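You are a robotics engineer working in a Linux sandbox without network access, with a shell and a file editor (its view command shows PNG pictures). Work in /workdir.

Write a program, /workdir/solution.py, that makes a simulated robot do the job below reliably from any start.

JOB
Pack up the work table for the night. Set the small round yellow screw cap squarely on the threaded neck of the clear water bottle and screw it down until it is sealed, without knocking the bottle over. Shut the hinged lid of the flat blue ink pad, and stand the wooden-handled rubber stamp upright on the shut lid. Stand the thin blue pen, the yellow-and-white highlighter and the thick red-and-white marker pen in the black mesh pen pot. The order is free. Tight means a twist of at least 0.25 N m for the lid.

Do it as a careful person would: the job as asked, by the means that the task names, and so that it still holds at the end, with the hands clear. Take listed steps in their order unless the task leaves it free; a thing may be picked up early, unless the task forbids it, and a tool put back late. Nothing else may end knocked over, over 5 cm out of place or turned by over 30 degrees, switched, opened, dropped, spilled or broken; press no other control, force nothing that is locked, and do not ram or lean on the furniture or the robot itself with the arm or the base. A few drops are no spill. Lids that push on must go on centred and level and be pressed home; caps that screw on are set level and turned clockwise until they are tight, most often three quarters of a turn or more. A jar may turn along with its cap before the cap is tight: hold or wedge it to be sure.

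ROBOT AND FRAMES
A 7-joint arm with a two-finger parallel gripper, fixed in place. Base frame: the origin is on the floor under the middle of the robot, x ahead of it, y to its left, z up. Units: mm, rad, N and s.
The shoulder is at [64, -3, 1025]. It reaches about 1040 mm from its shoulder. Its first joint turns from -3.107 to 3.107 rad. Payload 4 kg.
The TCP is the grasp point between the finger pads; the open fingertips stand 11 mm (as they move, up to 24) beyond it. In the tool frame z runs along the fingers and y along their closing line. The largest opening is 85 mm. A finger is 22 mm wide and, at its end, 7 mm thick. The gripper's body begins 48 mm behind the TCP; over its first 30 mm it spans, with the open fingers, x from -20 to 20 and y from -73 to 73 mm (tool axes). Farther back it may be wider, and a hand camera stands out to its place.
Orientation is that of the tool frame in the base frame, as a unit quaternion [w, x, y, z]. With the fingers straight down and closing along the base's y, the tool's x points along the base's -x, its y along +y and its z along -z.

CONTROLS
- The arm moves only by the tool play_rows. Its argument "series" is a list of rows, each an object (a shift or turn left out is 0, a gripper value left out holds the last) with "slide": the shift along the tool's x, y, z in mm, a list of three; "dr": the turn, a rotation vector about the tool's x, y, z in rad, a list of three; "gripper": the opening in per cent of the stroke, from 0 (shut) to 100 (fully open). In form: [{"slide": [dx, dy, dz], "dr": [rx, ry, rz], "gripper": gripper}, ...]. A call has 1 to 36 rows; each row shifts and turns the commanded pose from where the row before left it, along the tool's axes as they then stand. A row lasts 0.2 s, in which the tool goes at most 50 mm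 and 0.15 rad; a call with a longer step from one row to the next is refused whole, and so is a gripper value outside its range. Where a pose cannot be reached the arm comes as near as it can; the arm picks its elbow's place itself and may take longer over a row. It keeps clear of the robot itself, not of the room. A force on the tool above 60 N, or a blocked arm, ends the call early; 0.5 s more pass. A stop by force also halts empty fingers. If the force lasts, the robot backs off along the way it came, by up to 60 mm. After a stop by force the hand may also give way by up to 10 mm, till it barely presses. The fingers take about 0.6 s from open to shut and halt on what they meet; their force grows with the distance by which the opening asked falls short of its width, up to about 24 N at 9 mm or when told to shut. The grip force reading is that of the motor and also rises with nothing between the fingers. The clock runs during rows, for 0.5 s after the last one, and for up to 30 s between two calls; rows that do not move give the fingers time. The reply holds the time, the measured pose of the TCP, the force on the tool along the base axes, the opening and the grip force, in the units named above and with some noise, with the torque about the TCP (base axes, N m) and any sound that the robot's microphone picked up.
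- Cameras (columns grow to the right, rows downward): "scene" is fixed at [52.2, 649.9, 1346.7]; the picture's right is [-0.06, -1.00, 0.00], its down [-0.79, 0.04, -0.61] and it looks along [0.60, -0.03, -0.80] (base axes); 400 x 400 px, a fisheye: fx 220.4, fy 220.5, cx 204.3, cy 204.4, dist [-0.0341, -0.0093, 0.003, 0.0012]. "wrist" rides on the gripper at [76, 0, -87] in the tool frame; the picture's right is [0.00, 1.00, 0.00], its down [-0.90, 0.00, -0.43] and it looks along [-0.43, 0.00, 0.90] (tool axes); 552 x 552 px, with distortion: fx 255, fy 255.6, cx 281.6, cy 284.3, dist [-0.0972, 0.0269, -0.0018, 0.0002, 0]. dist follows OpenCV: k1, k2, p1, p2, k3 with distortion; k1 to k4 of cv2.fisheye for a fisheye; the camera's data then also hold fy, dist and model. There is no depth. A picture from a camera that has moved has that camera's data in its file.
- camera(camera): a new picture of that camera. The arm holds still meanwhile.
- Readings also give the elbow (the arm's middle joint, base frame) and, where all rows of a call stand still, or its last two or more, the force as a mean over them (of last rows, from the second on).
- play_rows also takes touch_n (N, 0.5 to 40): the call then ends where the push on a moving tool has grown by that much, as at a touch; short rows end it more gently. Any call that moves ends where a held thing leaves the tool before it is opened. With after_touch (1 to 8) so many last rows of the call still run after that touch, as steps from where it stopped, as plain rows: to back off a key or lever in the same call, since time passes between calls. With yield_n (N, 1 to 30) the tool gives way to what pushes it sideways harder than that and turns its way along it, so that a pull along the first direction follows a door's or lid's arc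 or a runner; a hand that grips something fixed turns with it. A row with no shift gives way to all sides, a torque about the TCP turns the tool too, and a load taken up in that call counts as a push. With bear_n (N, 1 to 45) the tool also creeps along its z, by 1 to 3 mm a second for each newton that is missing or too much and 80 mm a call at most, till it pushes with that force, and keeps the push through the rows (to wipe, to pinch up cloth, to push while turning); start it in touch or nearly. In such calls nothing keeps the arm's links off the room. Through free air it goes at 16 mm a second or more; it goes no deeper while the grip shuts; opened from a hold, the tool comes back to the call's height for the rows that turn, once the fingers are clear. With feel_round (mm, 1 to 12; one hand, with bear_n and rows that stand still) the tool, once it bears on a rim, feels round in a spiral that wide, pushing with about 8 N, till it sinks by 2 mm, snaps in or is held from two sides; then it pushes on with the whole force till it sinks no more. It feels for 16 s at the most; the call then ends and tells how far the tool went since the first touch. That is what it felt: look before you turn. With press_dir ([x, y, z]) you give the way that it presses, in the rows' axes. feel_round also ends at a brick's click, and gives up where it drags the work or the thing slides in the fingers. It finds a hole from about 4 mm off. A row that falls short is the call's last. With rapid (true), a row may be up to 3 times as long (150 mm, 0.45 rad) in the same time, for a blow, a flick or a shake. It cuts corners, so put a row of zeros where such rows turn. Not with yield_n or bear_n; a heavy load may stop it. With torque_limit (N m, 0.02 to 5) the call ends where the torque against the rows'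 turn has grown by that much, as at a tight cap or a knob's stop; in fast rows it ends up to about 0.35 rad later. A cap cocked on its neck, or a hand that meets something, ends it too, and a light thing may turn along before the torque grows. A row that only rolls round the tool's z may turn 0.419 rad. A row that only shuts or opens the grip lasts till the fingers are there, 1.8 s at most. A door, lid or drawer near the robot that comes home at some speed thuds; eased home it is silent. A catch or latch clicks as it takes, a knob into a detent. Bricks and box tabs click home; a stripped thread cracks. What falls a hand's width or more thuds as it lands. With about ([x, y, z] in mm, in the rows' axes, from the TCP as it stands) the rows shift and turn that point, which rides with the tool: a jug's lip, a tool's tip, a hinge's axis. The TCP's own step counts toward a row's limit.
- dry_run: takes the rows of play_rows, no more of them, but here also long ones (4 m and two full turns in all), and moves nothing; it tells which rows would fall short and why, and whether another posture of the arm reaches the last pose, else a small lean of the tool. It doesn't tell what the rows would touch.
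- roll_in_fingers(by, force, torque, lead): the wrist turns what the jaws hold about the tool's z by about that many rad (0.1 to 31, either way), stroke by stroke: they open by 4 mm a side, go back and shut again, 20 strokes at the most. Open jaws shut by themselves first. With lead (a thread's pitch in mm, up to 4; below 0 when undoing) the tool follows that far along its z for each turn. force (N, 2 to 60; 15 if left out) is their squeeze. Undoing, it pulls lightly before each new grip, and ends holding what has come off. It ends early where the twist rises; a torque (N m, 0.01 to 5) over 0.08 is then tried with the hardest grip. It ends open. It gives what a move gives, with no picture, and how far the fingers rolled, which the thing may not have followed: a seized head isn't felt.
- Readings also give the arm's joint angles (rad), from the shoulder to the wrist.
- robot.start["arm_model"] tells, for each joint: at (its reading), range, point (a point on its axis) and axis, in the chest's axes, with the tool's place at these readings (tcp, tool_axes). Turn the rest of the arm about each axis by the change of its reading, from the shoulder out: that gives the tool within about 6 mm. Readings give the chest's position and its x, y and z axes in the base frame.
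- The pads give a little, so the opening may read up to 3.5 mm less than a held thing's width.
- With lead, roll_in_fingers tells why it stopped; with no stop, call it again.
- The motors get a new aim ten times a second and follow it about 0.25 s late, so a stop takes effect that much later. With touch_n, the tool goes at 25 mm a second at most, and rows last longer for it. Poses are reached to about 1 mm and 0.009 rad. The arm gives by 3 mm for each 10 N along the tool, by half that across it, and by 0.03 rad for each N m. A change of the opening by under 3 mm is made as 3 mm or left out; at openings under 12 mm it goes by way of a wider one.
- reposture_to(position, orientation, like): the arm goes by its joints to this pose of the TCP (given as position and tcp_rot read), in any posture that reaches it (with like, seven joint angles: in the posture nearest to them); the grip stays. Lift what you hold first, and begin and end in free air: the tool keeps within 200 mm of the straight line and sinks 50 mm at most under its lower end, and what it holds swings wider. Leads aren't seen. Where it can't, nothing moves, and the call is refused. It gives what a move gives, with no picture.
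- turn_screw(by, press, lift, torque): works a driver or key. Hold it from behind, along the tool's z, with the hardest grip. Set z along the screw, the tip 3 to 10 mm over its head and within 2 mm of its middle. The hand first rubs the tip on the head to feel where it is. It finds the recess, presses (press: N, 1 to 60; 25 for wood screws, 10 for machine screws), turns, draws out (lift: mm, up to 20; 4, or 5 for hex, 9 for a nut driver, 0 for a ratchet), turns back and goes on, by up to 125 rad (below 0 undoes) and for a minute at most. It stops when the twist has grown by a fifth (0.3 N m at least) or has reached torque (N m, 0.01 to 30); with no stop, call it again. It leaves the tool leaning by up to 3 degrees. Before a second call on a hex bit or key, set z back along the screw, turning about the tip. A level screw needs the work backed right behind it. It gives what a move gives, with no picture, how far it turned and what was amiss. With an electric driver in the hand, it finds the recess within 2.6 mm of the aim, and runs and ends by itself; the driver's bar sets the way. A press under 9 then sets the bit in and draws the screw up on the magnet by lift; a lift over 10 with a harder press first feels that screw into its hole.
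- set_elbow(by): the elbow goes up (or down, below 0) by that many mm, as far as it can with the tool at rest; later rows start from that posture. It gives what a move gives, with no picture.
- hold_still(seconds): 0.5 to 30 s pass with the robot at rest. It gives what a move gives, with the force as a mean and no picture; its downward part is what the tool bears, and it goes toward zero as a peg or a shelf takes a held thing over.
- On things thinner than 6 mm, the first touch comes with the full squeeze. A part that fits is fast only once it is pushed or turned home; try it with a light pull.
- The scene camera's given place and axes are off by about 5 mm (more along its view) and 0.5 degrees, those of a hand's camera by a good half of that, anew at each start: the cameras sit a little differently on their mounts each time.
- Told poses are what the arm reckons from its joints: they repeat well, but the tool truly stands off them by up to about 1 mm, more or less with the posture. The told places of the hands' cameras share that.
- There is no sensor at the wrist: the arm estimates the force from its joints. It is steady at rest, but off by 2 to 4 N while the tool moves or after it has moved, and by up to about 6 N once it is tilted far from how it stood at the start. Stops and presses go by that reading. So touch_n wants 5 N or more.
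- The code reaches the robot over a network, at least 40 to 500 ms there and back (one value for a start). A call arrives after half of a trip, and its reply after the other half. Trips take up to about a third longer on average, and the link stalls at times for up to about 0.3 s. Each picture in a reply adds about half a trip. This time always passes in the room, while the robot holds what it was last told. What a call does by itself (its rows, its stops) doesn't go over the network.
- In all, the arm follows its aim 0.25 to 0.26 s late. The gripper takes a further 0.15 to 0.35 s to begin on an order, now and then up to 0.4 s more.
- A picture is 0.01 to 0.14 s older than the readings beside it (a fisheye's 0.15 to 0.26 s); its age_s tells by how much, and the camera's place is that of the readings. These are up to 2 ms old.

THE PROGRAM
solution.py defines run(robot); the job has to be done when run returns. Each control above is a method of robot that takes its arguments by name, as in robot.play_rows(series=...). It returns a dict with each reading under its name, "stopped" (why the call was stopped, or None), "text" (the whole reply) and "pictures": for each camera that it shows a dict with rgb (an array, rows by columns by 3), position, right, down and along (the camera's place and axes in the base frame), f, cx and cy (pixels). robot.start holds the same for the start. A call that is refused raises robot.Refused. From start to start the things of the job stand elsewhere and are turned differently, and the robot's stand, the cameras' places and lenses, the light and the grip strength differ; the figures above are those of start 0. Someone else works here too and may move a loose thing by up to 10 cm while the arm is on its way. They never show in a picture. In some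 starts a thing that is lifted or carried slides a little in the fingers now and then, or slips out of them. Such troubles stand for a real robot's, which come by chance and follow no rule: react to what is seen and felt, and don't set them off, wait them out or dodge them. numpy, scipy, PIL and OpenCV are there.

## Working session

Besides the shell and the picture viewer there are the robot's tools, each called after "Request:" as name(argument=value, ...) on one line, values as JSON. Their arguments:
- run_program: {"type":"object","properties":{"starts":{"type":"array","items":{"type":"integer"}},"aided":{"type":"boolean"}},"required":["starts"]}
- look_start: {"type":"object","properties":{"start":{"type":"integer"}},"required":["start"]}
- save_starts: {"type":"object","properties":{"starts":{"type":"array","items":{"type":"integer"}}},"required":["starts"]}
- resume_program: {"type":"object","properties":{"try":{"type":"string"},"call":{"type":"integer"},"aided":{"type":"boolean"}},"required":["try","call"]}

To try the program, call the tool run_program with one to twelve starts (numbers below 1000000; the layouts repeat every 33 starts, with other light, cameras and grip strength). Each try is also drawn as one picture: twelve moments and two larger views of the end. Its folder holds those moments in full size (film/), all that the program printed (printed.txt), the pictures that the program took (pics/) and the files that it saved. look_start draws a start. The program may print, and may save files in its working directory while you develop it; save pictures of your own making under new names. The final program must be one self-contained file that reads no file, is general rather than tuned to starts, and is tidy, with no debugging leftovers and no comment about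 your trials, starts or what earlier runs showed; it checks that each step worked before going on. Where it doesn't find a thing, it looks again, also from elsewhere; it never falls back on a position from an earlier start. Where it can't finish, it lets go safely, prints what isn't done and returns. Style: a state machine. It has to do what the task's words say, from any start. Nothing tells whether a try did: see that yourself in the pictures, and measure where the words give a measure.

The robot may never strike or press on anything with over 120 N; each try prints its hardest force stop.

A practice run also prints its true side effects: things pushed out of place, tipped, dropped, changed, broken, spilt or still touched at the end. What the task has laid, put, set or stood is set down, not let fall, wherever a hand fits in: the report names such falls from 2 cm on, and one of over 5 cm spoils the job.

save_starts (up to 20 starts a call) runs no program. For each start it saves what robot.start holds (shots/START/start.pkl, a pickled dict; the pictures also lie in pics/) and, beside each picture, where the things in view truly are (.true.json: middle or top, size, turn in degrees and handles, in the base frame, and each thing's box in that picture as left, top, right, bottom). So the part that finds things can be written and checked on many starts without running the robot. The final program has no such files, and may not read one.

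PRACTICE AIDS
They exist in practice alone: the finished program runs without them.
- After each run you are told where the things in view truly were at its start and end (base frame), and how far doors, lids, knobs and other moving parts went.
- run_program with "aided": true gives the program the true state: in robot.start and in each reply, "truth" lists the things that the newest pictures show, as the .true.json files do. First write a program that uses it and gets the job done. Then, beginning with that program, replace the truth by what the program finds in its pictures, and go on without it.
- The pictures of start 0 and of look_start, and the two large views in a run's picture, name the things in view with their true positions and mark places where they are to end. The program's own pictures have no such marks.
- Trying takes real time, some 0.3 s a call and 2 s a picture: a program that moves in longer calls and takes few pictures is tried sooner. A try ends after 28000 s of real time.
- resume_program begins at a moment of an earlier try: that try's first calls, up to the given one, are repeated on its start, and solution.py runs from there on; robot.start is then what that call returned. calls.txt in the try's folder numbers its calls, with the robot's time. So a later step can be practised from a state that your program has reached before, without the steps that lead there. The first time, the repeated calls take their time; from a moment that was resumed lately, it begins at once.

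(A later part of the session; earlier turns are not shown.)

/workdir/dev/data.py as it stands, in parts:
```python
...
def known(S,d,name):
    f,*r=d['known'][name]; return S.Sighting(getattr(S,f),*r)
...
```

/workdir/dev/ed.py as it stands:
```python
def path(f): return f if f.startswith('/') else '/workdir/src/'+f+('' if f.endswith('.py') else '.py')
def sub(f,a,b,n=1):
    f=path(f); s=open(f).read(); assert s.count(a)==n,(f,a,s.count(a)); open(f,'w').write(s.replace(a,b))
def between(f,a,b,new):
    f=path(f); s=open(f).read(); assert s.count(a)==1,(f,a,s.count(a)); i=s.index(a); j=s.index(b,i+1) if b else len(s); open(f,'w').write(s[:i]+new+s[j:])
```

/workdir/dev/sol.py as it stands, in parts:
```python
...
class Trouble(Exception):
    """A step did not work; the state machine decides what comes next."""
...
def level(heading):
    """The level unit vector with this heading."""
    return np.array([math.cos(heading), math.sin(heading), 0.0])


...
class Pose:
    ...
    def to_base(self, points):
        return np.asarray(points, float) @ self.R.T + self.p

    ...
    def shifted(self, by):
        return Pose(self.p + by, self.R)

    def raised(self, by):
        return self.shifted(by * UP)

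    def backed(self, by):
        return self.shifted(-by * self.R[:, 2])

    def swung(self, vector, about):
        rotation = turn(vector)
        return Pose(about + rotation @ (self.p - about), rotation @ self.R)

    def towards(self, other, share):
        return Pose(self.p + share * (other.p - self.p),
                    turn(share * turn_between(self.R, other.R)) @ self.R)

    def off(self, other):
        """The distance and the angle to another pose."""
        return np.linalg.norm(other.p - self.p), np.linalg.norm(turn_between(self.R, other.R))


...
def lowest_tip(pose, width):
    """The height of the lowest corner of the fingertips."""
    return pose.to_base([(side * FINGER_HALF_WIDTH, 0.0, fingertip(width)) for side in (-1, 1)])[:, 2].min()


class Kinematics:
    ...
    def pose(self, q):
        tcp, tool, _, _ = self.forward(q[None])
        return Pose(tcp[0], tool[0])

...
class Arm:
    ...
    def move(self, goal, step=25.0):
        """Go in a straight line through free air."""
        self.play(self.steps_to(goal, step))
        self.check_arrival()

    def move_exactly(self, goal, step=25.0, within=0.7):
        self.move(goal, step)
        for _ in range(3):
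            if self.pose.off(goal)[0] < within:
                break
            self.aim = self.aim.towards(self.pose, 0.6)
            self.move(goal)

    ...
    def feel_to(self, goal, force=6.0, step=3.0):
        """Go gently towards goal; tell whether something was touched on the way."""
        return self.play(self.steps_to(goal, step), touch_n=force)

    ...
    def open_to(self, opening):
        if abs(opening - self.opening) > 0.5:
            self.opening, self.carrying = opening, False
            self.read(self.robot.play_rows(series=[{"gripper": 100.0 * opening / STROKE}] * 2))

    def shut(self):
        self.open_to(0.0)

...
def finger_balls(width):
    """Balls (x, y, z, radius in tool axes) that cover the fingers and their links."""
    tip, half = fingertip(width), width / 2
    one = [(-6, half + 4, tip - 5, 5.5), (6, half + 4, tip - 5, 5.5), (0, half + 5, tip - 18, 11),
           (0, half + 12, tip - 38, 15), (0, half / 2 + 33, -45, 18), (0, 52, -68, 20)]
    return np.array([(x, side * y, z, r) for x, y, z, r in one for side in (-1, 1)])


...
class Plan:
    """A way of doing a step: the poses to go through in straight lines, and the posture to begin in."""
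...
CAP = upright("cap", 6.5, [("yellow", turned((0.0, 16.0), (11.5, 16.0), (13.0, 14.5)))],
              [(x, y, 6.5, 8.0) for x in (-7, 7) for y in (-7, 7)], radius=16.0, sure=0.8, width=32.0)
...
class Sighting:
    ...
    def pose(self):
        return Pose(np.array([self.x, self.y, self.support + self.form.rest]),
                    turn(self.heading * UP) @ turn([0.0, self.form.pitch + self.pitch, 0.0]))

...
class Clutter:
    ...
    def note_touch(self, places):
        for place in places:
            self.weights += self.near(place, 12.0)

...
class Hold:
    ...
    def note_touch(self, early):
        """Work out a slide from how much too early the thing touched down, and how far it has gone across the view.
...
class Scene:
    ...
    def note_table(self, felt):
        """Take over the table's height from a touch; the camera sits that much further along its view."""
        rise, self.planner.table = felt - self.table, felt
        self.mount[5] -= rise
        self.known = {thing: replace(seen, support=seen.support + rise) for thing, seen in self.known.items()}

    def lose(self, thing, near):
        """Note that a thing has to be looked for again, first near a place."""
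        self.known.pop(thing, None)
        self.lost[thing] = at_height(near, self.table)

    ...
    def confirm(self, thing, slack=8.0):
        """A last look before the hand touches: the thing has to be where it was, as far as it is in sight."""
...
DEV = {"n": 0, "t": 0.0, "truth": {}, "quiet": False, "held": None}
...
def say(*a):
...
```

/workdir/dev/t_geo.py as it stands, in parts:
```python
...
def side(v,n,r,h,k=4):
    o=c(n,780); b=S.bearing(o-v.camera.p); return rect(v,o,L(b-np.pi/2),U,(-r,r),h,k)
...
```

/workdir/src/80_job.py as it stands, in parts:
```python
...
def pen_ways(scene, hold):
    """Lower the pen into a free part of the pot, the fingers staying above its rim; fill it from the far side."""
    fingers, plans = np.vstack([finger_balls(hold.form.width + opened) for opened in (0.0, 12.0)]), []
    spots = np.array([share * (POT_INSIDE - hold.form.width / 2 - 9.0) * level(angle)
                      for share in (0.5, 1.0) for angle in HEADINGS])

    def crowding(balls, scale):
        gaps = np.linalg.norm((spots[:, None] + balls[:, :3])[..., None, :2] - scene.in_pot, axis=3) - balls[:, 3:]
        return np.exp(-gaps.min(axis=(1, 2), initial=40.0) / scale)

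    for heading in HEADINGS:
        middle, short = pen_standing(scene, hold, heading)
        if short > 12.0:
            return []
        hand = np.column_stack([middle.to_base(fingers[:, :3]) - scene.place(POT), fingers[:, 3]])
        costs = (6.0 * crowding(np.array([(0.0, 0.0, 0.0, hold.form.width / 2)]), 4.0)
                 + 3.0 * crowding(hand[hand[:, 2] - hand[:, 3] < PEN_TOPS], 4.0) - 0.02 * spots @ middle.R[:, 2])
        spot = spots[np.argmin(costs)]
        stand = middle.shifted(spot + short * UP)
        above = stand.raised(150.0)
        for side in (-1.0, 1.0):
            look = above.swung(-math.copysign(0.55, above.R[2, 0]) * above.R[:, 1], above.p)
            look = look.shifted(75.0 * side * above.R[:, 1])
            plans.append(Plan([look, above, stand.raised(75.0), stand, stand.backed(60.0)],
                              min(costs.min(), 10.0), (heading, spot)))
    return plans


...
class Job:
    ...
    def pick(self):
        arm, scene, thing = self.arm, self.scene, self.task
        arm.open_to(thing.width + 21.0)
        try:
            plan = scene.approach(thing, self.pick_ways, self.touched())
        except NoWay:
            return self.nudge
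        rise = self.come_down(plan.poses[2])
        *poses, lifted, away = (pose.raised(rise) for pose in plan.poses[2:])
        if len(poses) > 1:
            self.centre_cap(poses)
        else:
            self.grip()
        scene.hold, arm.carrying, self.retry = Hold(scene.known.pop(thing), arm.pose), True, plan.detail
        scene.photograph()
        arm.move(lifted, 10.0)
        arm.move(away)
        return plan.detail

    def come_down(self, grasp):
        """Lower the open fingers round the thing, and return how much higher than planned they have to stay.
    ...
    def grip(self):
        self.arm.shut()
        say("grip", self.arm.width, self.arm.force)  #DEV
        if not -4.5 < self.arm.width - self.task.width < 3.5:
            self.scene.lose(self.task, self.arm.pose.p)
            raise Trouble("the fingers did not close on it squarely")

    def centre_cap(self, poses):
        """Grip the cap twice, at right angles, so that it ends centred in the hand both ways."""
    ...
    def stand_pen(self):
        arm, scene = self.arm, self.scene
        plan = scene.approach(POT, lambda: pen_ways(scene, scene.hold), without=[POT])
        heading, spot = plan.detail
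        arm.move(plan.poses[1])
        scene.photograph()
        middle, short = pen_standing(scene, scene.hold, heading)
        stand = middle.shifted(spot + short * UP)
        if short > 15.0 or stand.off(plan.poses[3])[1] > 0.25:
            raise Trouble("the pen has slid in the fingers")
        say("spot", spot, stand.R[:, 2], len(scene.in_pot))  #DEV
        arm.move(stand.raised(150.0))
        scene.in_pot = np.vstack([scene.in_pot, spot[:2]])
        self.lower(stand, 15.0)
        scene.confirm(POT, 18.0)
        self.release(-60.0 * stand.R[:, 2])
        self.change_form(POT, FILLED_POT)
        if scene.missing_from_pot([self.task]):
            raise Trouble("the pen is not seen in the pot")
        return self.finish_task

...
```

```bash
cd /workdir && cat src/20_arm.py; cat dev/build.py; ls dev runs | head -120
```

```text
# ---------------------------------------------------------------------------- the arm

STROKE = 85.0
EMPTY = 4.0
FINGER_HALF_WIDTH = 11.0
PALM = np.array([0.0, 0.0, -48.0])
PALM_HALF_WIDTH = 20.0
HAND_CAMERA = np.array([76.0, 0.0, -87.0])
JOINT_STIFFNESS = np.array([8.6, 8.6, 11.0, 11.0, 15.0, 15.0, 15.0]) * 1e5   # N mm for each rad
HAND_GIVE, HAND_BEND = np.array([0.15, 0.15, 0.3]), 3e-5                    # mm for each N, rad for each N mm
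GREATEST_LAG = 31.5                                                         # beyond this, an arm at rest is "blocked"


def fingertip(width):
    """How far the fingertips stand beyond the TCP: they move on an arc as they close."""
    return 11.0 + 0.935 * (math.sqrt(57.15 ** 2 - (width / 2 - 4.9) ** 2) - 43.04)


def lowest_tip(pose, width):
    """The height of the lowest corner of the fingertips."""
    return pose.to_base([(side * FINGER_HALF_WIDTH, 0.0, fingertip(width)) for side in (-1, 1)])[:, 2].min()


class Kinematics:
    """Forward and inverse kinematics from the robot's own description, for many postures at once."""

    def __init__(self, start):
        model = start["arm_model"]
        chest, origin = np.array(start["chest axes"]).T, np.array(start["chest position"])
        self.axes = np.array(model["axis"]) @ chest.T
        self.axes /= np.linalg.norm(self.axes, axis=1)[:, None]
        self.points = np.array(model["point"]) @ chest.T + origin
        self.readings = np.array(model["at"])
        self.limits = np.array(model["range"])
        self.tcp = chest @ model["tcp"] + origin
        self.tool = chest @ np.array(model["tool_axes"]).T
        tcp, tool, joints, _ = (part[0] for part in self.forward(np.zeros((1, 7))))
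        self.straight_tool = tool
        self.shoulder = at_height(joints[0], joints[1, 2])
        self.upper_arm, self.forearm, self.hand = np.diff([*joints[[1, 3, 5], 2], tcp[2]])

    def forward(self, q):
        """The TCP, the tool's axes, and each joint's place and axis."""
        R, shift = np.tile(np.eye(3), (len(q), 1, 1)), np.zeros((len(q), 3))
        joints, axes = [], []
        for i, (axis, point) in enumerate(zip(self.axes, self.points)):
            joints.append(R @ point + shift)
            axes.append(R @ axis)
            R = R @ turn(np.outer(q[:, i] - self.readings[i], axis))
            shift = joints[-1] - R @ point
        return R @ self.tcp + shift, R @ self.tool, np.stack(joints, 1), np.stack(axes, 1)

    def pose(self, q):
        tcp, tool, _, _ = self.forward(q[None])
        return Pose(tcp[0], tool[0])

    def give(self, q, point):
        """How far the TCP shifts and turns for each newton that pushes a point of the tool up."""
        tcp, tool, joints, axes = (part[0] for part in self.forward(q[None]))
        place = tcp + tool @ point
        bends = np.sum(axes * np.cross(place - joints, UP), axis=1) / JOINT_STIFFNESS
        return (bends @ np.cross(axes, tcp - joints) + tool @ (HAND_GIVE * tool[2]),
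                bends @ axes + HAND_BEND * np.cross(place - tcp, UP))

    def solve(self, p, R, q, steps, keep_elbow=False):
        """The postures nearest to q that reach the poses, and whether they do so with room to spare."""
        for step in range(steps + 1):
            tcp, tool, joints, axes = self.forward(q)
            error = np.hstack([(p - tcp) / 300.0, turn_between(tool, R)])
            if step == steps:
                break
            J = np.concatenate([np.cross(axes, tcp[:, None] - joints) / 300.0, axes], 2)
            if keep_elbow:
                J[:, 2] = 0.0
            gram = np.swapaxes(J, 1, 2) @ J + 3e-4 * np.eye(6)
            change = (J @ np.linalg.solve(gram, error[..., None]))[..., 0]
            q = q + change * np.minimum(1.0, 0.4 / (np.abs(change).max(1) + 1e-9))[:, None]
        within = ((q > self.limits[:, 0] + 0.1) & (q < self.limits[:, 1] - 0.1)).all(1)
        return q, within & (q[:, 3] > 0.3) & (np.abs(error).max(1) < 0.004)

    def postures(self, p, R, swivel):
        """Postures for the poses with the elbow up and the wrist bent forward; swivel sets the elbow aside."""
        wrist = p - self.hand * R[:, :, 2] - self.shoulder
        a, b = self.upper_arm, self.forearm
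        span = np.clip(np.linalg.norm(wrist, axis=1), a - b + 1.0, a + b - 1.0)
        q = np.zeros((len(p), 7))
        q[:, 2] = swivel
        q[:, 3] = np.arccos((span ** 2 - a ** 2 - b ** 2) / (2 * a * b))
        ahead, rise = b * np.sin(q[:, 3]) * np.cos(swivel), a + b * np.cos(q[:, 3])
        aside = -b * np.sin(q[:, 3]) * np.sin(swivel)
        outward = np.sqrt(np.maximum(wrist[:, 0] ** 2 + wrist[:, 1] ** 2 - aside ** 2, 1.0))
        q[:, 0] = np.arctan2(wrist[:, 1], wrist[:, 0]) - np.arctan2(aside, outward)
        q[:, 1] = np.arctan2(outward, wrist[:, 2]) - np.arctan2(ahead, rise)
        forearm = self.forward(q)[1] @ self.straight_tool.T
        M = np.swapaxes(forearm, 1, 2) @ R @ self.straight_tool.T
        q[:, 4] = -np.arctan2(M[:, 1, 2], M[:, 0, 2])
        q[:, 5] = np.arccos(np.clip(M[:, 2, 2], -1.0, 1.0))
        q[:, 6] = -np.arctan2(M[:, 2, 1], -M[:, 2, 0])
        return self.solve(p, R, q, 6, keep_elbow=True)


class Arm:
    """The robot's controls in terms of poses. It keeps the readings and the pose last commanded."""

    def __init__(self, robot):
        self.robot = robot
        self.carrying = False
        self.clicked = False
        self.read(robot.start)
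        self.aim = self.pose
        self.opening = self.width

    def read(self, reply):
        w, x, y, z = reply["tcp_rot"]
        self.pose = Pose(np.array(reply["position"]), Rotation.from_quat([x, y, z, w]).as_matrix())
        self.q = np.array(reply["joint angles"])
        self.force = np.array(reply.get("mean force", reply["ft_force"]))
        self.torque = np.array(reply["torque"])
        self.width = reply["width"]
        self.stopped = reply["stopped"]
        self.clicked |= "heard: click" in reply["text"]
        note(self, reply)  #DEV
        if self.stopped:
            self.aim = self.pose
        if self.carrying and (self.width < EMPTY or "left the tool" in (self.stopped or "")):
            self.carrying = False
            raise Trouble("it slipped out of the fingers")

    def twist(self, point):
        """The torque on the hand about the upright line through a point of it, in N m."""
        return (self.torque - np.cross(self.pose.R @ point, self.force) / 1000.0)[2]

    def play(self, poses, **options):
        """Play one row for each pose; tell whether the call was stopped on the way."""
        for first in range(0, len(poses), 36):
            path = [self.aim, *poses[first:first + 36]]
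            rows = [{"slide": a.to_tool(b.p).tolist(), "dr": (turn_between(a.R, b.R) @ a.R).tolist()}
                    for a, b in zip(path, path[1:])]
            try:
                reply = self.robot.play_rows(series=rows, **options)
            except self.robot.Refused as refusal:
                raise Trouble(f"a move was refused ({refusal})") from refusal
            self.aim = path[-1]
            self.read(reply)
            if self.stopped:
                return True
        return False

    def steps_to(self, goal, step):
        distance, angle = self.aim.off(goal)
        count = max(1, math.ceil(distance / step), math.ceil(angle / 0.1))
        return [self.aim.towards(goal, (i + 1) / count) for i in range(count)]

    def check_arrival(self):
        distance, angle = self.pose.off(self.aim)
        if self.stopped or distance > 5.0 or angle > 0.04:
            say("off", distance, angle, self.pose.p - self.aim.p, turn_between(self.aim.R, self.pose.R), self.q, self.force)  #DEV
            self.aim = self.pose
            raise Trouble("the hand did not get where it was sent")

    def move(self, goal, step=25.0):
        """Go in a straight line through free air."""
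        self.play(self.steps_to(goal, step))
        self.check_arrival()

    def move_exactly(self, goal, step=25.0, within=0.7):
        self.move(goal, step)
        for _ in range(3):
            if self.pose.off(goal)[0] < within:
                break
            self.aim = self.aim.towards(self.pose, 0.6)
            self.move(goal)

    def withdraw(self, by, step=12.0):
        """Leave a contact by this shift, and take the commanded pose from the readings again."""
        goal = self.aim.shifted(by)
        for _ in range(3):
            if not self.play(self.steps_to(goal, step) + [goal]):
                break
        self.aim = self.pose

    def feel_to(self, goal, force=6.0, step=3.0):
        """Go gently towards goal; tell whether something was touched on the way."""
        return self.play(self.steps_to(goal, step), touch_n=force)

    def bear(self, force, poses):
        """Go through the poses while pushing straight down."""
        return self.play(poses, bear_n=force, press_dir=(-UP @ self.aim.R).tolist())

    def open_to(self, opening):
        if abs(opening - self.opening) > 0.5:
            self.opening, self.carrying = opening, False
            self.read(self.robot.play_rows(series=[{"gripper": 100.0 * opening / STROKE}] * 2))

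    def shut(self):
        self.open_to(0.0)

    def rest(self, seconds=0.5):
        self.read(self.robot.hold_still(seconds=seconds))

    def take_posture(self, q, pose):
        """Go by the joints to the posture q, which has this pose; tell whether the arm took it."""
        x, y, z, w = Rotation.from_matrix(pose.R).as_quat().tolist()
        try:
            reply = self.robot.reposture_to(position=pose.p.tolist(), orientation=[w, x, y, z], like=q.tolist())
        except self.robot.Refused:
            say("refused", self.q, q, pose.p, str(sys.exc_info()[1])[:200])  #DEV
            return False
        self.aim = pose
        self.read(reply)
        self.check_arrival()
        if np.abs(self.q - q).max() > 0.3: say("other posture", self.q, q)  #DEV
        return np.abs(self.q - q).max() < 0.3


import glob,sys,re
final='final' in sys.argv
extra=[a for a in sys.argv[1:] if a.endswith('.py')]
parts=[open(f).read() for f in sorted(glob.glob('/workdir/src/*.py'))]
s=''.join(parts)
if final: s=''.join(l for l in s.splitlines(True) if not l.rstrip().endswith('#DEV'))
else: s+='\n\n'+open('/workdir/dev/debug.py').read()+''.join('\n\n'+open(f).read() for f in extra)
out='/workdir/solution.py' if 'lib' not in sys.argv else '/workdir/dev/sol.py'
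open(out,'w').write(s.rstrip('\n')+'\n'); compile(s,'solution.py','exec'); print('built',out,len(s.splitlines()),'lines')
dev:
base.py
build.py
capslides.py
data.py
debug.py
e1.py
e10.py
e11.py
e12.py
e13.py
e14.py
e15.py
e16.py
e17.py
e18.py
e2.py
e3.py
e4.py
e5.py
e6.py
e7.py
e8.py
e9.py
ed.py
kin.py
lg.sh
lint.py
m.py
m2.py
mont.py
mp.py
p1.py
p2.py
p3.py
par.sh
rel.py
show.py
slides.py
sol.py
t_all.py
t_cal.py
t_cal2.py
t_cal3.py
t_capheld.py
t_cast.py
t_cast2.py
t_cast3.py
t_cast4.py
t_clut.py
t_col.py
t_conf.py
t_dbg.py
t_esc.py
t_find.py
t_flip.py
t_geo.py
t_lidcol.py
t_neck.py
t_pad.py
t_palm.py
t_pin.py
t_pin2.py
t_pot.py
t_pot2.py
t_ref.py
t_ringz.py
t_seat.py
t_slide.py
t_stamp.py
t_stiff.py
t_stiff2.py
t_tall.py
tight.py
tr.sh
x.py
xc.py

runs:
003_start0
004_start0
005_start0
006_start0
007_start0
008_start0
009_start0
010_start0
011_start0
012_start0
012_start1
012_start10
012_start2
012_start3
012_start4
012_start5
012_start6
012_start7
012_start8
012_start9
013_start43
014_start0
015_start1
015_start12
016_start1
016_start12
017_start1
017_start12
018_start12
018_start31
019_start12
019_start31
020_start1
021_start1
021_start12
021_start31
022_start1
023_start31
024_start1
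024_start12
024_start31
```

```bash
cd /workdir && cat dev/debug.py | head -120; ls runs/072_start325/pics | wc -l; sed -n 120,200p runs/072_start325/calls.txt | cut -c1-170
```

```text
# ---- development only
import pickle, os, sys
DEV = {"n": 0, "t": 0.0, "truth": {}, "quiet": False, "held": None}
def note(arm, reply):
    DEV["t"] = reply.get("time_s", DEV["t"])
    take_truth(reply)
    if reply.get("stopped") and "as much as was asked" not in reply["stopped"]: say("STOPPED", reply["stopped"][:90])
    for line in reply["text"].split("\n"):
        if line.lower().startswith(("sound", "heard")) or "microphone" in line: say("SOUND", line, [k for k in reply if "hear" in k or "sound" in k])
    if "out of reach" in reply["text"]: say("REACH", [l for l in reply["text"].split("\n") if "out of reach" in l])
MINE = ("lid", "water bottle", "rubber stamp", "ink pad", "pen", "pen pot", "highlighter", "marker pen")
def take_truth(reply):
    tr = reply.get("truth")
    if tr:
        DEV["fresh"] = {t["name"]: t for t in tr}
        for n, t in DEV["fresh"].items():
            o = DEV["truth"].get(n)
            if o and n in MINE and n != DEV["held"] and "centre" in t and not n.endswith(" cap") and n != "ink pad lid" and np.linalg.norm(np.subtract(o["centre"], t["centre"])) > 8: say("MOVED", n, o["centre"], "->", t["centre"], o.get("yaw"), t.get("yaw"), t.get("tilt"))
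        DEV["truth"].update(DEV["fresh"])
def say(*a):
    if DEV["quiet"]: return
    def f(v):
        if isinstance(v, np.ndarray): return np.array2string(v.round(2 if np.abs(v).max() < 10 else 1), separator=",", suppress_small=True, max_line_width=200).replace(" ", "") if v.size else "[]"
        if isinstance(v, (float, np.floating)): return "%.2f" % v
        return str(v)
    if __name__ == "sol": print("[%.0f]" % DEV["t"], *[f(v) for v in a], flush=True)
    else:
        with open("log.txt", "a") as log: print("[%.0f]" % DEV["t"], *[f(v) for v in a], file=log)
def form_name(form):
    return [k for k, v in globals().items() if v is form and k.isupper()][0]
def keep(reply, arm, tag="", scene=None):
    import sys
    DEV["held"] = TRUE_NAME.get(scene.hold.form.name, scene.hold.form.name) if scene is not None and scene.hold else None
    take_truth(reply)
    DEV["n"] += 1
    f = sys._getframe(2); tag = tag or f.f_code.co_name
    pic = dict(list(reply["pictures"].values())[0])
    pic["png"] = cv2.imencode(".png", pic.pop("rgb"))[1]
    more = {}
    if scene is not None:
        more = {"mount": None if scene.mount is None else scene.mount.copy(), "table": scene.table,
                "known": {t.name: (form_name(s.form), s.x, s.y, s.support, s.heading, s.pitch, s.lid) for t, s in scene.known.items()},
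                "hold": scene.hold and (form_name(scene.hold.form), scene.hold.numbers, scene.hold.as_taken)}
    pickle.dump({"pic": pic, "p": arm.pose.p, "R": arm.pose.R, "q": arm.q, "width": arm.width, "t": DEV["t"], "truth": dict(DEV["truth"]),
                 "fresh": list(DEV.get("fresh", {})), "tag": tag, **more}, open("v%03d_%s.pkl" % (DEV["n"], tag.replace(" ", "_")), "wb"))
TRUE_NAME = {"cap": "lid", "bottle": "water bottle", "stamp": "rubber stamp", "thin pen": "pen"}
CENTRE = {"highlighter": -6.8, "marker pen": -7.5, "stamp": -25.0}
def report(scene, thing, found):
    if not found: return say("find", thing.name, "NONE", "v%d" % DEV["n"])
    f = found[0]; t = DEV["truth"].get(TRUE_NAME.get(thing.name, thing.name)); err = ""
    if t:
        c = f.pose.to_base([0, 0, CENTRE.get(thing.name, 0.0)]); err = "err %.1f,%.1f" % tuple(c[:2] - t["centre"][:2])
        if thing.width: err += ",%.1f tilt %s" % (c[2] - t["centre"][2], t.get("tilt"))
    second = max([g.agreement for g in found[1:] if apart(g.pose.p, f.pose.p) > 45] + [0])
    others = {form_name(g.form): round(g.agreement, 2) for g in found[::-1] if g.form is not f.form and apart(g.pose.p, f.pose.p) < 45}
    say("find", form_name(f.form), "%.2f/%.2f" % (f.agreement, second), f.pose.p[:2], "%.0f" % math.degrees(f.heading) if f.form.headings > 1 else "",
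        "z%.1f p%.2f" % (f.support - scene.table, f.pitch) if abs(f.support - scene.table) > .01 or f.pitch else "", others or "", err, "v%d" % DEV["n"], "LOW" if f.agreement < f.form.sure else "")
def watched(hold, view, seen, agreement, moved):
    t = DEV["fresh"].get(DEV["held"]) if DEV.get("fresh") else None; err = ""
    if t: err = view.tool.to_tool(t["centre"]) - hold.pose.to_base([0, 0, CENTRE.get(hold.form.name, 0.0)])
    say("held", form_name(hold.form), "%.2f" % agreement, "bias", hold.first_seen - hold.as_taken, "change", seen - hold.first_seen, "px %.1f" % moved, "true", err, "v%d" % DEV["n"])
def rel_yaw(job):
    if not DEV.get("rel"): return ""
    take_truth(job.scene.robot.camera(camera="scene")); take_truth(job.scene.robot.camera(camera="wrist"))
    b, c = DEV["truth"].get("water bottle"), DEV["truth"].get("lid")
    if not b or not c: return ""
    return "rel %d bottle %s yaw %d tilt %s cap %s tilt %s %s" % ((c["yaw"] - b["yaw"]) % 360, b["centre"][:2], b["yaw"], b.get("tilt"), c["centre"], c.get("tilt"), [n for n in ("water bottle", "lid") if n not in DEV["fresh"]])
218
120 285.0 s reposture_to
121 285.6 s camera
122 288.8 s reposture_to
123 293.6 s reposture_to
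124 294.1 s camera
125 296.1 s play_rows
126 296.8 s camera
127 299.0 s play_rows
128 301.7 s play_rows
129 302.9 s play_rows
130 304.9 s play_rows
131 305.6 s camera
132 307.4 s play_rows
133 309.1 s play_rows
134 315.3 s reposture_to
135 318.2 s reposture_to
136 318.6 s camera
137 320.7 s reposture_to
138 327.6 s reposture_to
139 332.5 s reposture_to
140 333.3 s camera
141 338.9 s reposture_to
142 344.3 s reposture_to
143 346.0 s reposture_to
144 346.5 s camera
145 348.5 s reposture_to
146 353.8 s reposture_to
147 359.1 s reposture_to
148 359.6 s camera
149 363.1 s reposture_to
150 363.6 s camera
151 367.6 s reposture_to
152 368.1 s camera
153 371.4 s reposture_to
154 372.0 s camera
155 374.9 s reposture_to
156 386.3 s reposture_to
157 386.8 s camera
158 389.1 s hold_still
159 392.5 s reposture_to
160 393.0 s camera
161 395.3 s reposture_to
162 397.4 s hold_still
163 400.5 s reposture_to
164 401.1 s camera
165 404.4 s reposture_to
166 404.9 s camera
167 408.5 s reposture_to
168 409.1 s camera
169 413.8 s reposture_to
170 414.4 s camera
171 417.4 s play_rows
172 420.8 s reposture_to
173 426.4 s reposture_to
174 432.1 s reposture_to
175 435.2 s reposture_to
176 435.8 s camera
177 437.8 s play_rows
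178 438.3 s camera
179 440.1 s play_rows
180 444.8 s play_rows
181 446.0 s play_rows
182 448.9 s play_rows
183 450.8 s reposture_to
184 454.1 s reposture_to
185 457.7 s reposture_to
186 458.2 s camera
187 466.9 s reposture_to
188 470.4 s reposture_to
189 470.8 s camera
190 474.4 s reposture_to
191 474.9 s camera
192 480.3 s reposture_to
193 480.8 s camera
194 483.5 s play_rows
195 488.1 s reposture_to
196 493.3 s reposture_to
197 493.8 s camera
198 495.9 s play_rows
199 496.4 s camera
200 498.9 s play_rows
```

```bash
cd /workdir && cat > /tmp/e.py <<'EOF'
import sys; sys.path.insert(0,'dev')
from ed import *
f='src/80_job.py'
sub(f,'''    """Lower the pen into a free part of the pot, the fingers staying above its rim; fill it from the far side."""
''','''    """Lower the pen into a free part of the pot, the fingers staying above its rim; fill it from the far side.

    First look at the pot past the fingers: from the side, or from further back if the camera is above them.
    """
''')
sub(f,'''        for side in (-1.0, 1.0):
            look = above.swung(-math.copysign(0.55, above.R[2, 0]) * above.R[:, 1], above.p)
            look = look.shifted(75.0 * side * above.R[:, 1])
            plans.append(Plan([look, above, stand.raised(75.0), stand, stand.backed(60.0)],
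                              min(costs.min(), 10.0), (heading, spot)))
''','''        camera_up, across = above.R[2, 0] > 0.0, above.R[:, 1]
        for aside in (-75.0, 75.0):
            look = above.swung((-0.55 if camera_up else 0.55) * across, above.p)
            look = look.shifted(0.5 * aside * across - 130.0 * level(heading) if camera_up else aside * across)
            plans.append(Plan([look, look.towards(above, 0.5), above, stand.raised(75.0), stand, stand.backed(60.0)],
                              min(costs.min(), 10.0), (heading, spot)))
''')
sub(f,'''        heading, spot = plan.detail
        arm.move(plan.poses[1])
''','''        (heading, spot), (*_, above, _, planned, _) = plan.detail, plan.poses
        arm.move(above)
''')
sub(f,"stand.off(plan.poses[3])[1] > 0.25","stand.off(planned)[1] > 0.25")
between(f,"        rise = self.come_down(plan.poses[2])\n","        scene.hold, arm.carrying, self.retry =",'''        _, above, grasp, *onward = plan.poses
        arm.move_exactly(above)
        scene.confirm(thing)
        try:
            rise = self.come_down(grasp)
            *centring, lifted, away = (pose.raised(rise) for pose in onward)
            self.grip()
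            if centring:
                self.centre_cap(centring)
        except Trouble:
            scene.lose(thing, grasp.p)
            scene.clutter.note_touch(grasp.to_base(finger_balls(thing.width + 21.0)[:4, :3]))
            raise
''')
EOF
cat dev/ed.py; grep -n "def come_down" -A48 src/80_job.py | head -70
```

```text
def path(f): return f if f.startswith('/') else '/workdir/src/'+f+('' if f.endswith('.py') else '.py')
def sub(f,a,b,n=1):
    f=path(f); s=open(f).read(); assert s.count(a)==n,(f,a,s.count(a)); open(f,'w').write(s.replace(a,b))
def between(f,a,b,new):
    f=path(f); s=open(f).read(); assert s.count(a)==1,(f,a,s.count(a)); i=s.index(a); j=s.index(b,i+1) if b else len(s); open(f,'w').write(s[:i]+new+s[j:])
479:    def come_down(self, grasp):
480-        """Lower the open fingers round the thing, and return how much higher than planned they have to stay.
481-
482-        Where they are to end close over what the thing lies on, they touch that first, to learn its height.
483-        """
484-        arm, scene = self.arm, self.scene
485-        support = scene.known[self.task].support
486-        low = lowest_tip(grasp, self.task.width) < support + 4.0
487-        goal = grasp.raised(support - lowest_tip(grasp, arm.opening)) if low else grasp
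488-        arm.move_exactly(grasp.raised(28.0))
489-        scene.confirm(self.task)
490-        touched = (arm.feel_to(goal.raised(7.0), force=7.0, step=5.0)
491-                   or arm.feel_to(goal.raised(-16.0 if low else 0.0), step=1.5))
492-        rise = arm.pose.p[2] - goal.p[2]
493-        say("came down", touched, rise, arm.force)  #DEV
494-        if rise > 5.0:
495-            scene.lose(self.task, goal.p)
496-            scene.clutter.note_touch(arm.pose.to_base(finger_balls(arm.opening)[:4, :3]))
497-            raise Trouble("a finger came down on something")
498-        if touched and low and abs(support - scene.table) < 0.1:
499-            scene.note_table(support + rise)
500-        elif touched and not low:
501-            rise += 3.0
502-        arm.move_exactly(grasp.raised(rise))
503-        return rise
504-
505-    def grip(self):
506-        self.arm.shut()
507-        say("grip", self.arm.width, self.arm.force)  #DEV
508-        if not -4.5 < self.arm.width - self.task.width < 3.5:
509-            self.scene.lose(self.task, self.arm.pose.p)
510-            raise Trouble("the fingers did not close on it squarely")
511-
512-    def centre_cap(self, poses):
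513-        """Grip the cap twice, at right angles, so that it ends centred in the hand both ways."""
514-        arm, scene = self.arm, self.scene
515-        self.grip()
516-        first = arm.pose
517-        arm.open_to(CAP.width + 18.0)
518-        for pose in poses[1:]:
519-            arm.move(pose)
520-        arm.move_exactly(poses[-1])
521-        self.grip()
522-        lines = np.array([first.R[:, 1], arm.pose.R[:, 1], UP])
523-        x, y, _ = np.linalg.solve(lines, np.sum(lines * [first.p, arm.pose.p, scene.known[CAP].pose.p], axis=1))
524-        scene.known[CAP] = replace(scene.known[CAP], x=x, y=y)
525-
526-    def lower(self, stand, slack):
527-        """Lower the held thing until it touches, which has to be within slack of the pose stand."""
```

```bash
cd /workdir && sed -i "s#f='src/80_job.py'#f='80_job'#" /tmp/e.py && cat >> /tmp/e.py <<'EOF'
between(f,"    def come_down(self, grasp):\n","        lines = np.array([first.R[:, 1]",'''    def come_down(self, grasp):
        """Lower the open fingers round the thing, and return how much higher than planned they have to stay.

        Where they are to end close over what the thing lies on, they touch that first, to learn its height.
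        At the low end of a thing that leans on something, that is lower than under its middle.
        """
        arm, scene = self.arm, self.scene
        tips = lowest_tip(grasp, self.task.width)
        support = min(scene.known[self.task].support, max(tips - 1.0, scene.table))
        low = tips < support + 4.0
        goal = grasp.raised(support - lowest_tip(grasp, arm.opening)) if low else grasp
        touched = (arm.feel_to(goal.raised(7.0), force=7.0, step=5.0)
                   or arm.feel_to(goal.raised(-16.0 if low else 0.0), step=1.5))
        rise = arm.pose.p[2] - goal.p[2]
        say("came down", touched, rise, arm.force, "support", support - scene.table, "tips", tips - scene.table)  #DEV
        if rise > 5.0:
            raise Trouble("a finger came down on something")
        if touched and low and abs(support - scene.table) < 0.1:
            scene.note_table(support + rise)
        elif touched and not low:
            rise += 3.0
        rise += max(support + 1.0 - tips, 0.0)
        arm.move_exactly(grasp.raised(rise))
        return rise

    def grip(self):
        self.arm.shut()
        say("grip", self.arm.width, self.arm.force)  #DEV
        if not -4.5 < self.arm.width - self.task.width < 3.5:
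            raise Trouble("the fingers did not close on it squarely")

    def centre_cap(self, poses):
        """Grip the cap again, at right angles to the first grip, so that it ends centred in the hand both ways."""
        arm, scene = self.arm, self.scene
        first = arm.pose
        arm.open_to(CAP.width + 18.0)
        for pose in poses:
            arm.move(pose)
        arm.move_exactly(poses[-1])
        self.grip()
''')
EOF
python3 /tmp/e.py && sed -n '/    def pick(self)/,/    def come_down/p' src/80_job.py && cat > dev/x.py <<'EOF'
DEV["tasks"] = ["thin pen"]
EOF
python3 dev/build.py dev/x.py; cat dev/tr.sh dev/lg.sh
```

```text
    def pick(self):
        arm, scene, thing = self.arm, self.scene, self.task
        arm.open_to(thing.width + 21.0)
        try:
            plan = scene.approach(thing, self.pick_ways, self.touched())
        except NoWay:
            return self.nudge
        _, above, grasp, *onward = plan.poses
        arm.move_exactly(above)
        scene.confirm(thing)
        try:
            rise = self.come_down(grasp)
            *centring, lifted, away = (pose.raised(rise) for pose in onward)
            self.grip()
            if centring:
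                self.centre_cap(centring)
        except Trouble:
            scene.lose(thing, grasp.p)
            scene.clutter.note_touch(grasp.to_base(finger_balls(thing.width + 21.0)[:4, :3]))
            raise
        scene.hold, arm.carrying, self.retry = Hold(scene.known.pop(thing), arm.pose), True, plan.detail
        scene.photograph()
        arm.move(lifted, 10.0)
        arm.move(away)
        return plan.detail

    def come_down(self, grasp):
built /workdir/solution.py 2227 lines
#!/bin/bash
# usage: tr.sh RUN [before]: the lines before each trouble, and odd ones
for d in /workdir/runs/$1_start*; do echo "--- $(basename $d)"; sed -n '/== choose/,$p' $d/log.txt | grep -v "\] go\|== choose\|== finish\|palm \|SOUND heard: click\|\] grip\|== recover\|refused" | python3 -c "
import sys,re
L=sys.stdin.read().split('\n'); B=${2:-3}; show=set()
for i,l in enumerate(L):
    if 'TROUBLE' in l: show|=set(range(i-B,i+1))
    if re.search('LOW|MOVED|NONE|SOUND|NOT IN SIGHT|other posture|== nudge|== put_down|REACH|inspect',l): show.add(i)
    m=re.search(r'err (-?[\d.]+),(-?[\d.]+)',l)
    if m and max(abs(float(m[1])),abs(float(m[2])))>4: show.add(i)
    m=re.search(r'lowered \w+ \[[^,]*,[^,]*,([^\]]*)\]',l)
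    if m and abs(float(m[1]))>6: show.add(i)
for i in sorted(show): print(L[i][:${W:-150}])
print('seat tries',sum('cap set' in l for l in L),'| twists',[l.split()[2] for l in L if '] twist' in l])
"; echo "refused $(grep -c refused $d/log.txt)"; done
#!/bin/bash
# usage: lg.sh RUN [extra exclude pattern]
for d in /workdir/runs/$1_start*; do echo "--- $(basename $d)"; sed -n '/== choose/,$p' $d/log.txt | grep -v "\] go\|== choose\|== finish\|palm \|SOUND heard: click\|came down\|\] grip${2:+\|$2}" | cut -c1-${W:-170}; done
```

Request:
resume_program(try="072_start325", call=162, aided=true)

```text
start 325: the program ran to its end; ended at 1106 s after 260 calls; force stops 0; side effects: none; picture: runs/073_start325/film.png
truly, at the start (base frame, mm): water bottle middle [420.0, 140.0, 886.0], turned 111.0 degrees; ink pad lid middle [391.0, 505.0, 822.0], turned to 110.1 degrees (shut 0.0, open 180.0); rubber stamp middle [500.0, 441.0, 817.0], turned -142.0 degrees; ink pad middle [338.0, 495.0, 786.0], turned -80.0 degrees; pen middle [532.0, 46.0, 785.0], turned 1.0 degrees; pen pot middle [702.0, 118.0, 829.0], turned 171.0 degrees; highlighter middle [490.0, -47.0, 788.0], turned 0.0 degrees; marker pen middle [391.0, -101.0, 789.0], turned 0.0 degrees; highlighter cap middle [491.0, 0.0, 788.0], turned 0.0 degrees; marker pen cap middle [392.0, -49.0, 789.0], turned 0.0 degrees; lid middle [460.0, 250.0, 786.0], turned -90.0 degrees; kitchen scale tare button middle [594.0, -175.0, 799.0], slid to -0.0 (shut 0.0, open 2.0)
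truly, at the end (base frame, mm): water bottle middle [420.0, 140.0, 886.0], turned 111.0 degrees; ink pad lid middle [338.0, 495.0, 794.0], turned to -0.0 degrees (shut 0.0, open 180.0); rubber stamp middle [338.0, 497.0, 833.0], turned 18.0 degrees; ink pad middle [338.0, 495.0, 786.0], turned -80.0 degrees; pen middle [540.0, 500.0, 785.0], turned -74.0 degrees; pen pot middle [702.0, 118.0, 829.0], turned 171.0 degrees; highlighter middle [679.0, 128.0, 852.0], turned -38.0 degrees; marker pen middle [717.0, 106.0, 859.0], turned -18.0 degrees; lid middle [460.0, 250.0, 786.0], turned -90.0 degrees; poetry book cover middle [680.0, 466.0, 811.0], turned to -0.0 degrees (shut 0.0, open 180.0); book middle [680.0, 462.0, 795.0], turned -90.0 degrees; dust cloth middle [707.0, 723.0, 781.0], its own corners [[550.0, 869.0, 781.0], [559.0, 587.0, 783.0], [846.0, 586.0, 781.0], [838.0, 869.0, 781.0]], 100% lying open; highlighter cap middle [682.0, 122.0, 805.0], turned -38.0 degrees
truly, parts that move: ink pad lid turns from 0 (shut) to 180 (open) degrees: 110.1 at the start, -0 to 110.1 on the way, -0 at the end; kitchen scale tare button slides from 0 (shut) to 2 (open) mm: -0 at the start, -0 to -0 on the way, -0 at the end; poetry book cover turns from 0 (shut) to 180 (open) degrees: -0 at the start, -0 to -0 on the way, -0 at the end; spray bottle trigger turns from 0 (shut) to 20 (open) degrees: -0 at the start, -0 to -0 on the way, -0 at the end; desk fan vanes turns from 0 (shut) to 180 (open) degrees: -0 at the start, -0 to -0 on the way, -0 at the end; left table drawer slides from 0 (shut) to 330 (open) mm: 0 at the start, 0 to 0 on the way, 0 at the end; middle table drawer slides from 0 (shut) to 330 (open) mm: 0 at the start, 0 to 0 on the way, 0 at the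 end; right table drawer slides from 0 (shut) to 330 (open) mm: 0 at the start, 0 to 0 on the way, 0 at the end
Trouble with standing the thin pen in the pot: the thin pen is not to be seen.
Trouble with standing the thin pen in the pot: the thin pen is not to be seen.
Trouble with standing the thin pen in the pot: the thin pen is not to be seen.
Trouble with standing the thin pen in the pot: the thin pen is not to be seen.
Trouble with standing the thin pen in the pot: the thin pen is not to be seen.
Trouble with standing the thin pen in the pot: the hand did not get where it was sent.
Trouble with standing the thin pen in the pot: it did not touch down where it should.
Trouble with standing the thin pen in the pot: it did not touch down where it should.
Trouble with standing the thin pen in the pot: it slipped out of the fingers.
Trouble with standing the thin pen in the pot: a finger came down on something.
Trouble with standing the thin pen in the pot: a finger came down on something.
Not done: standing the thin pen in the pot.
```

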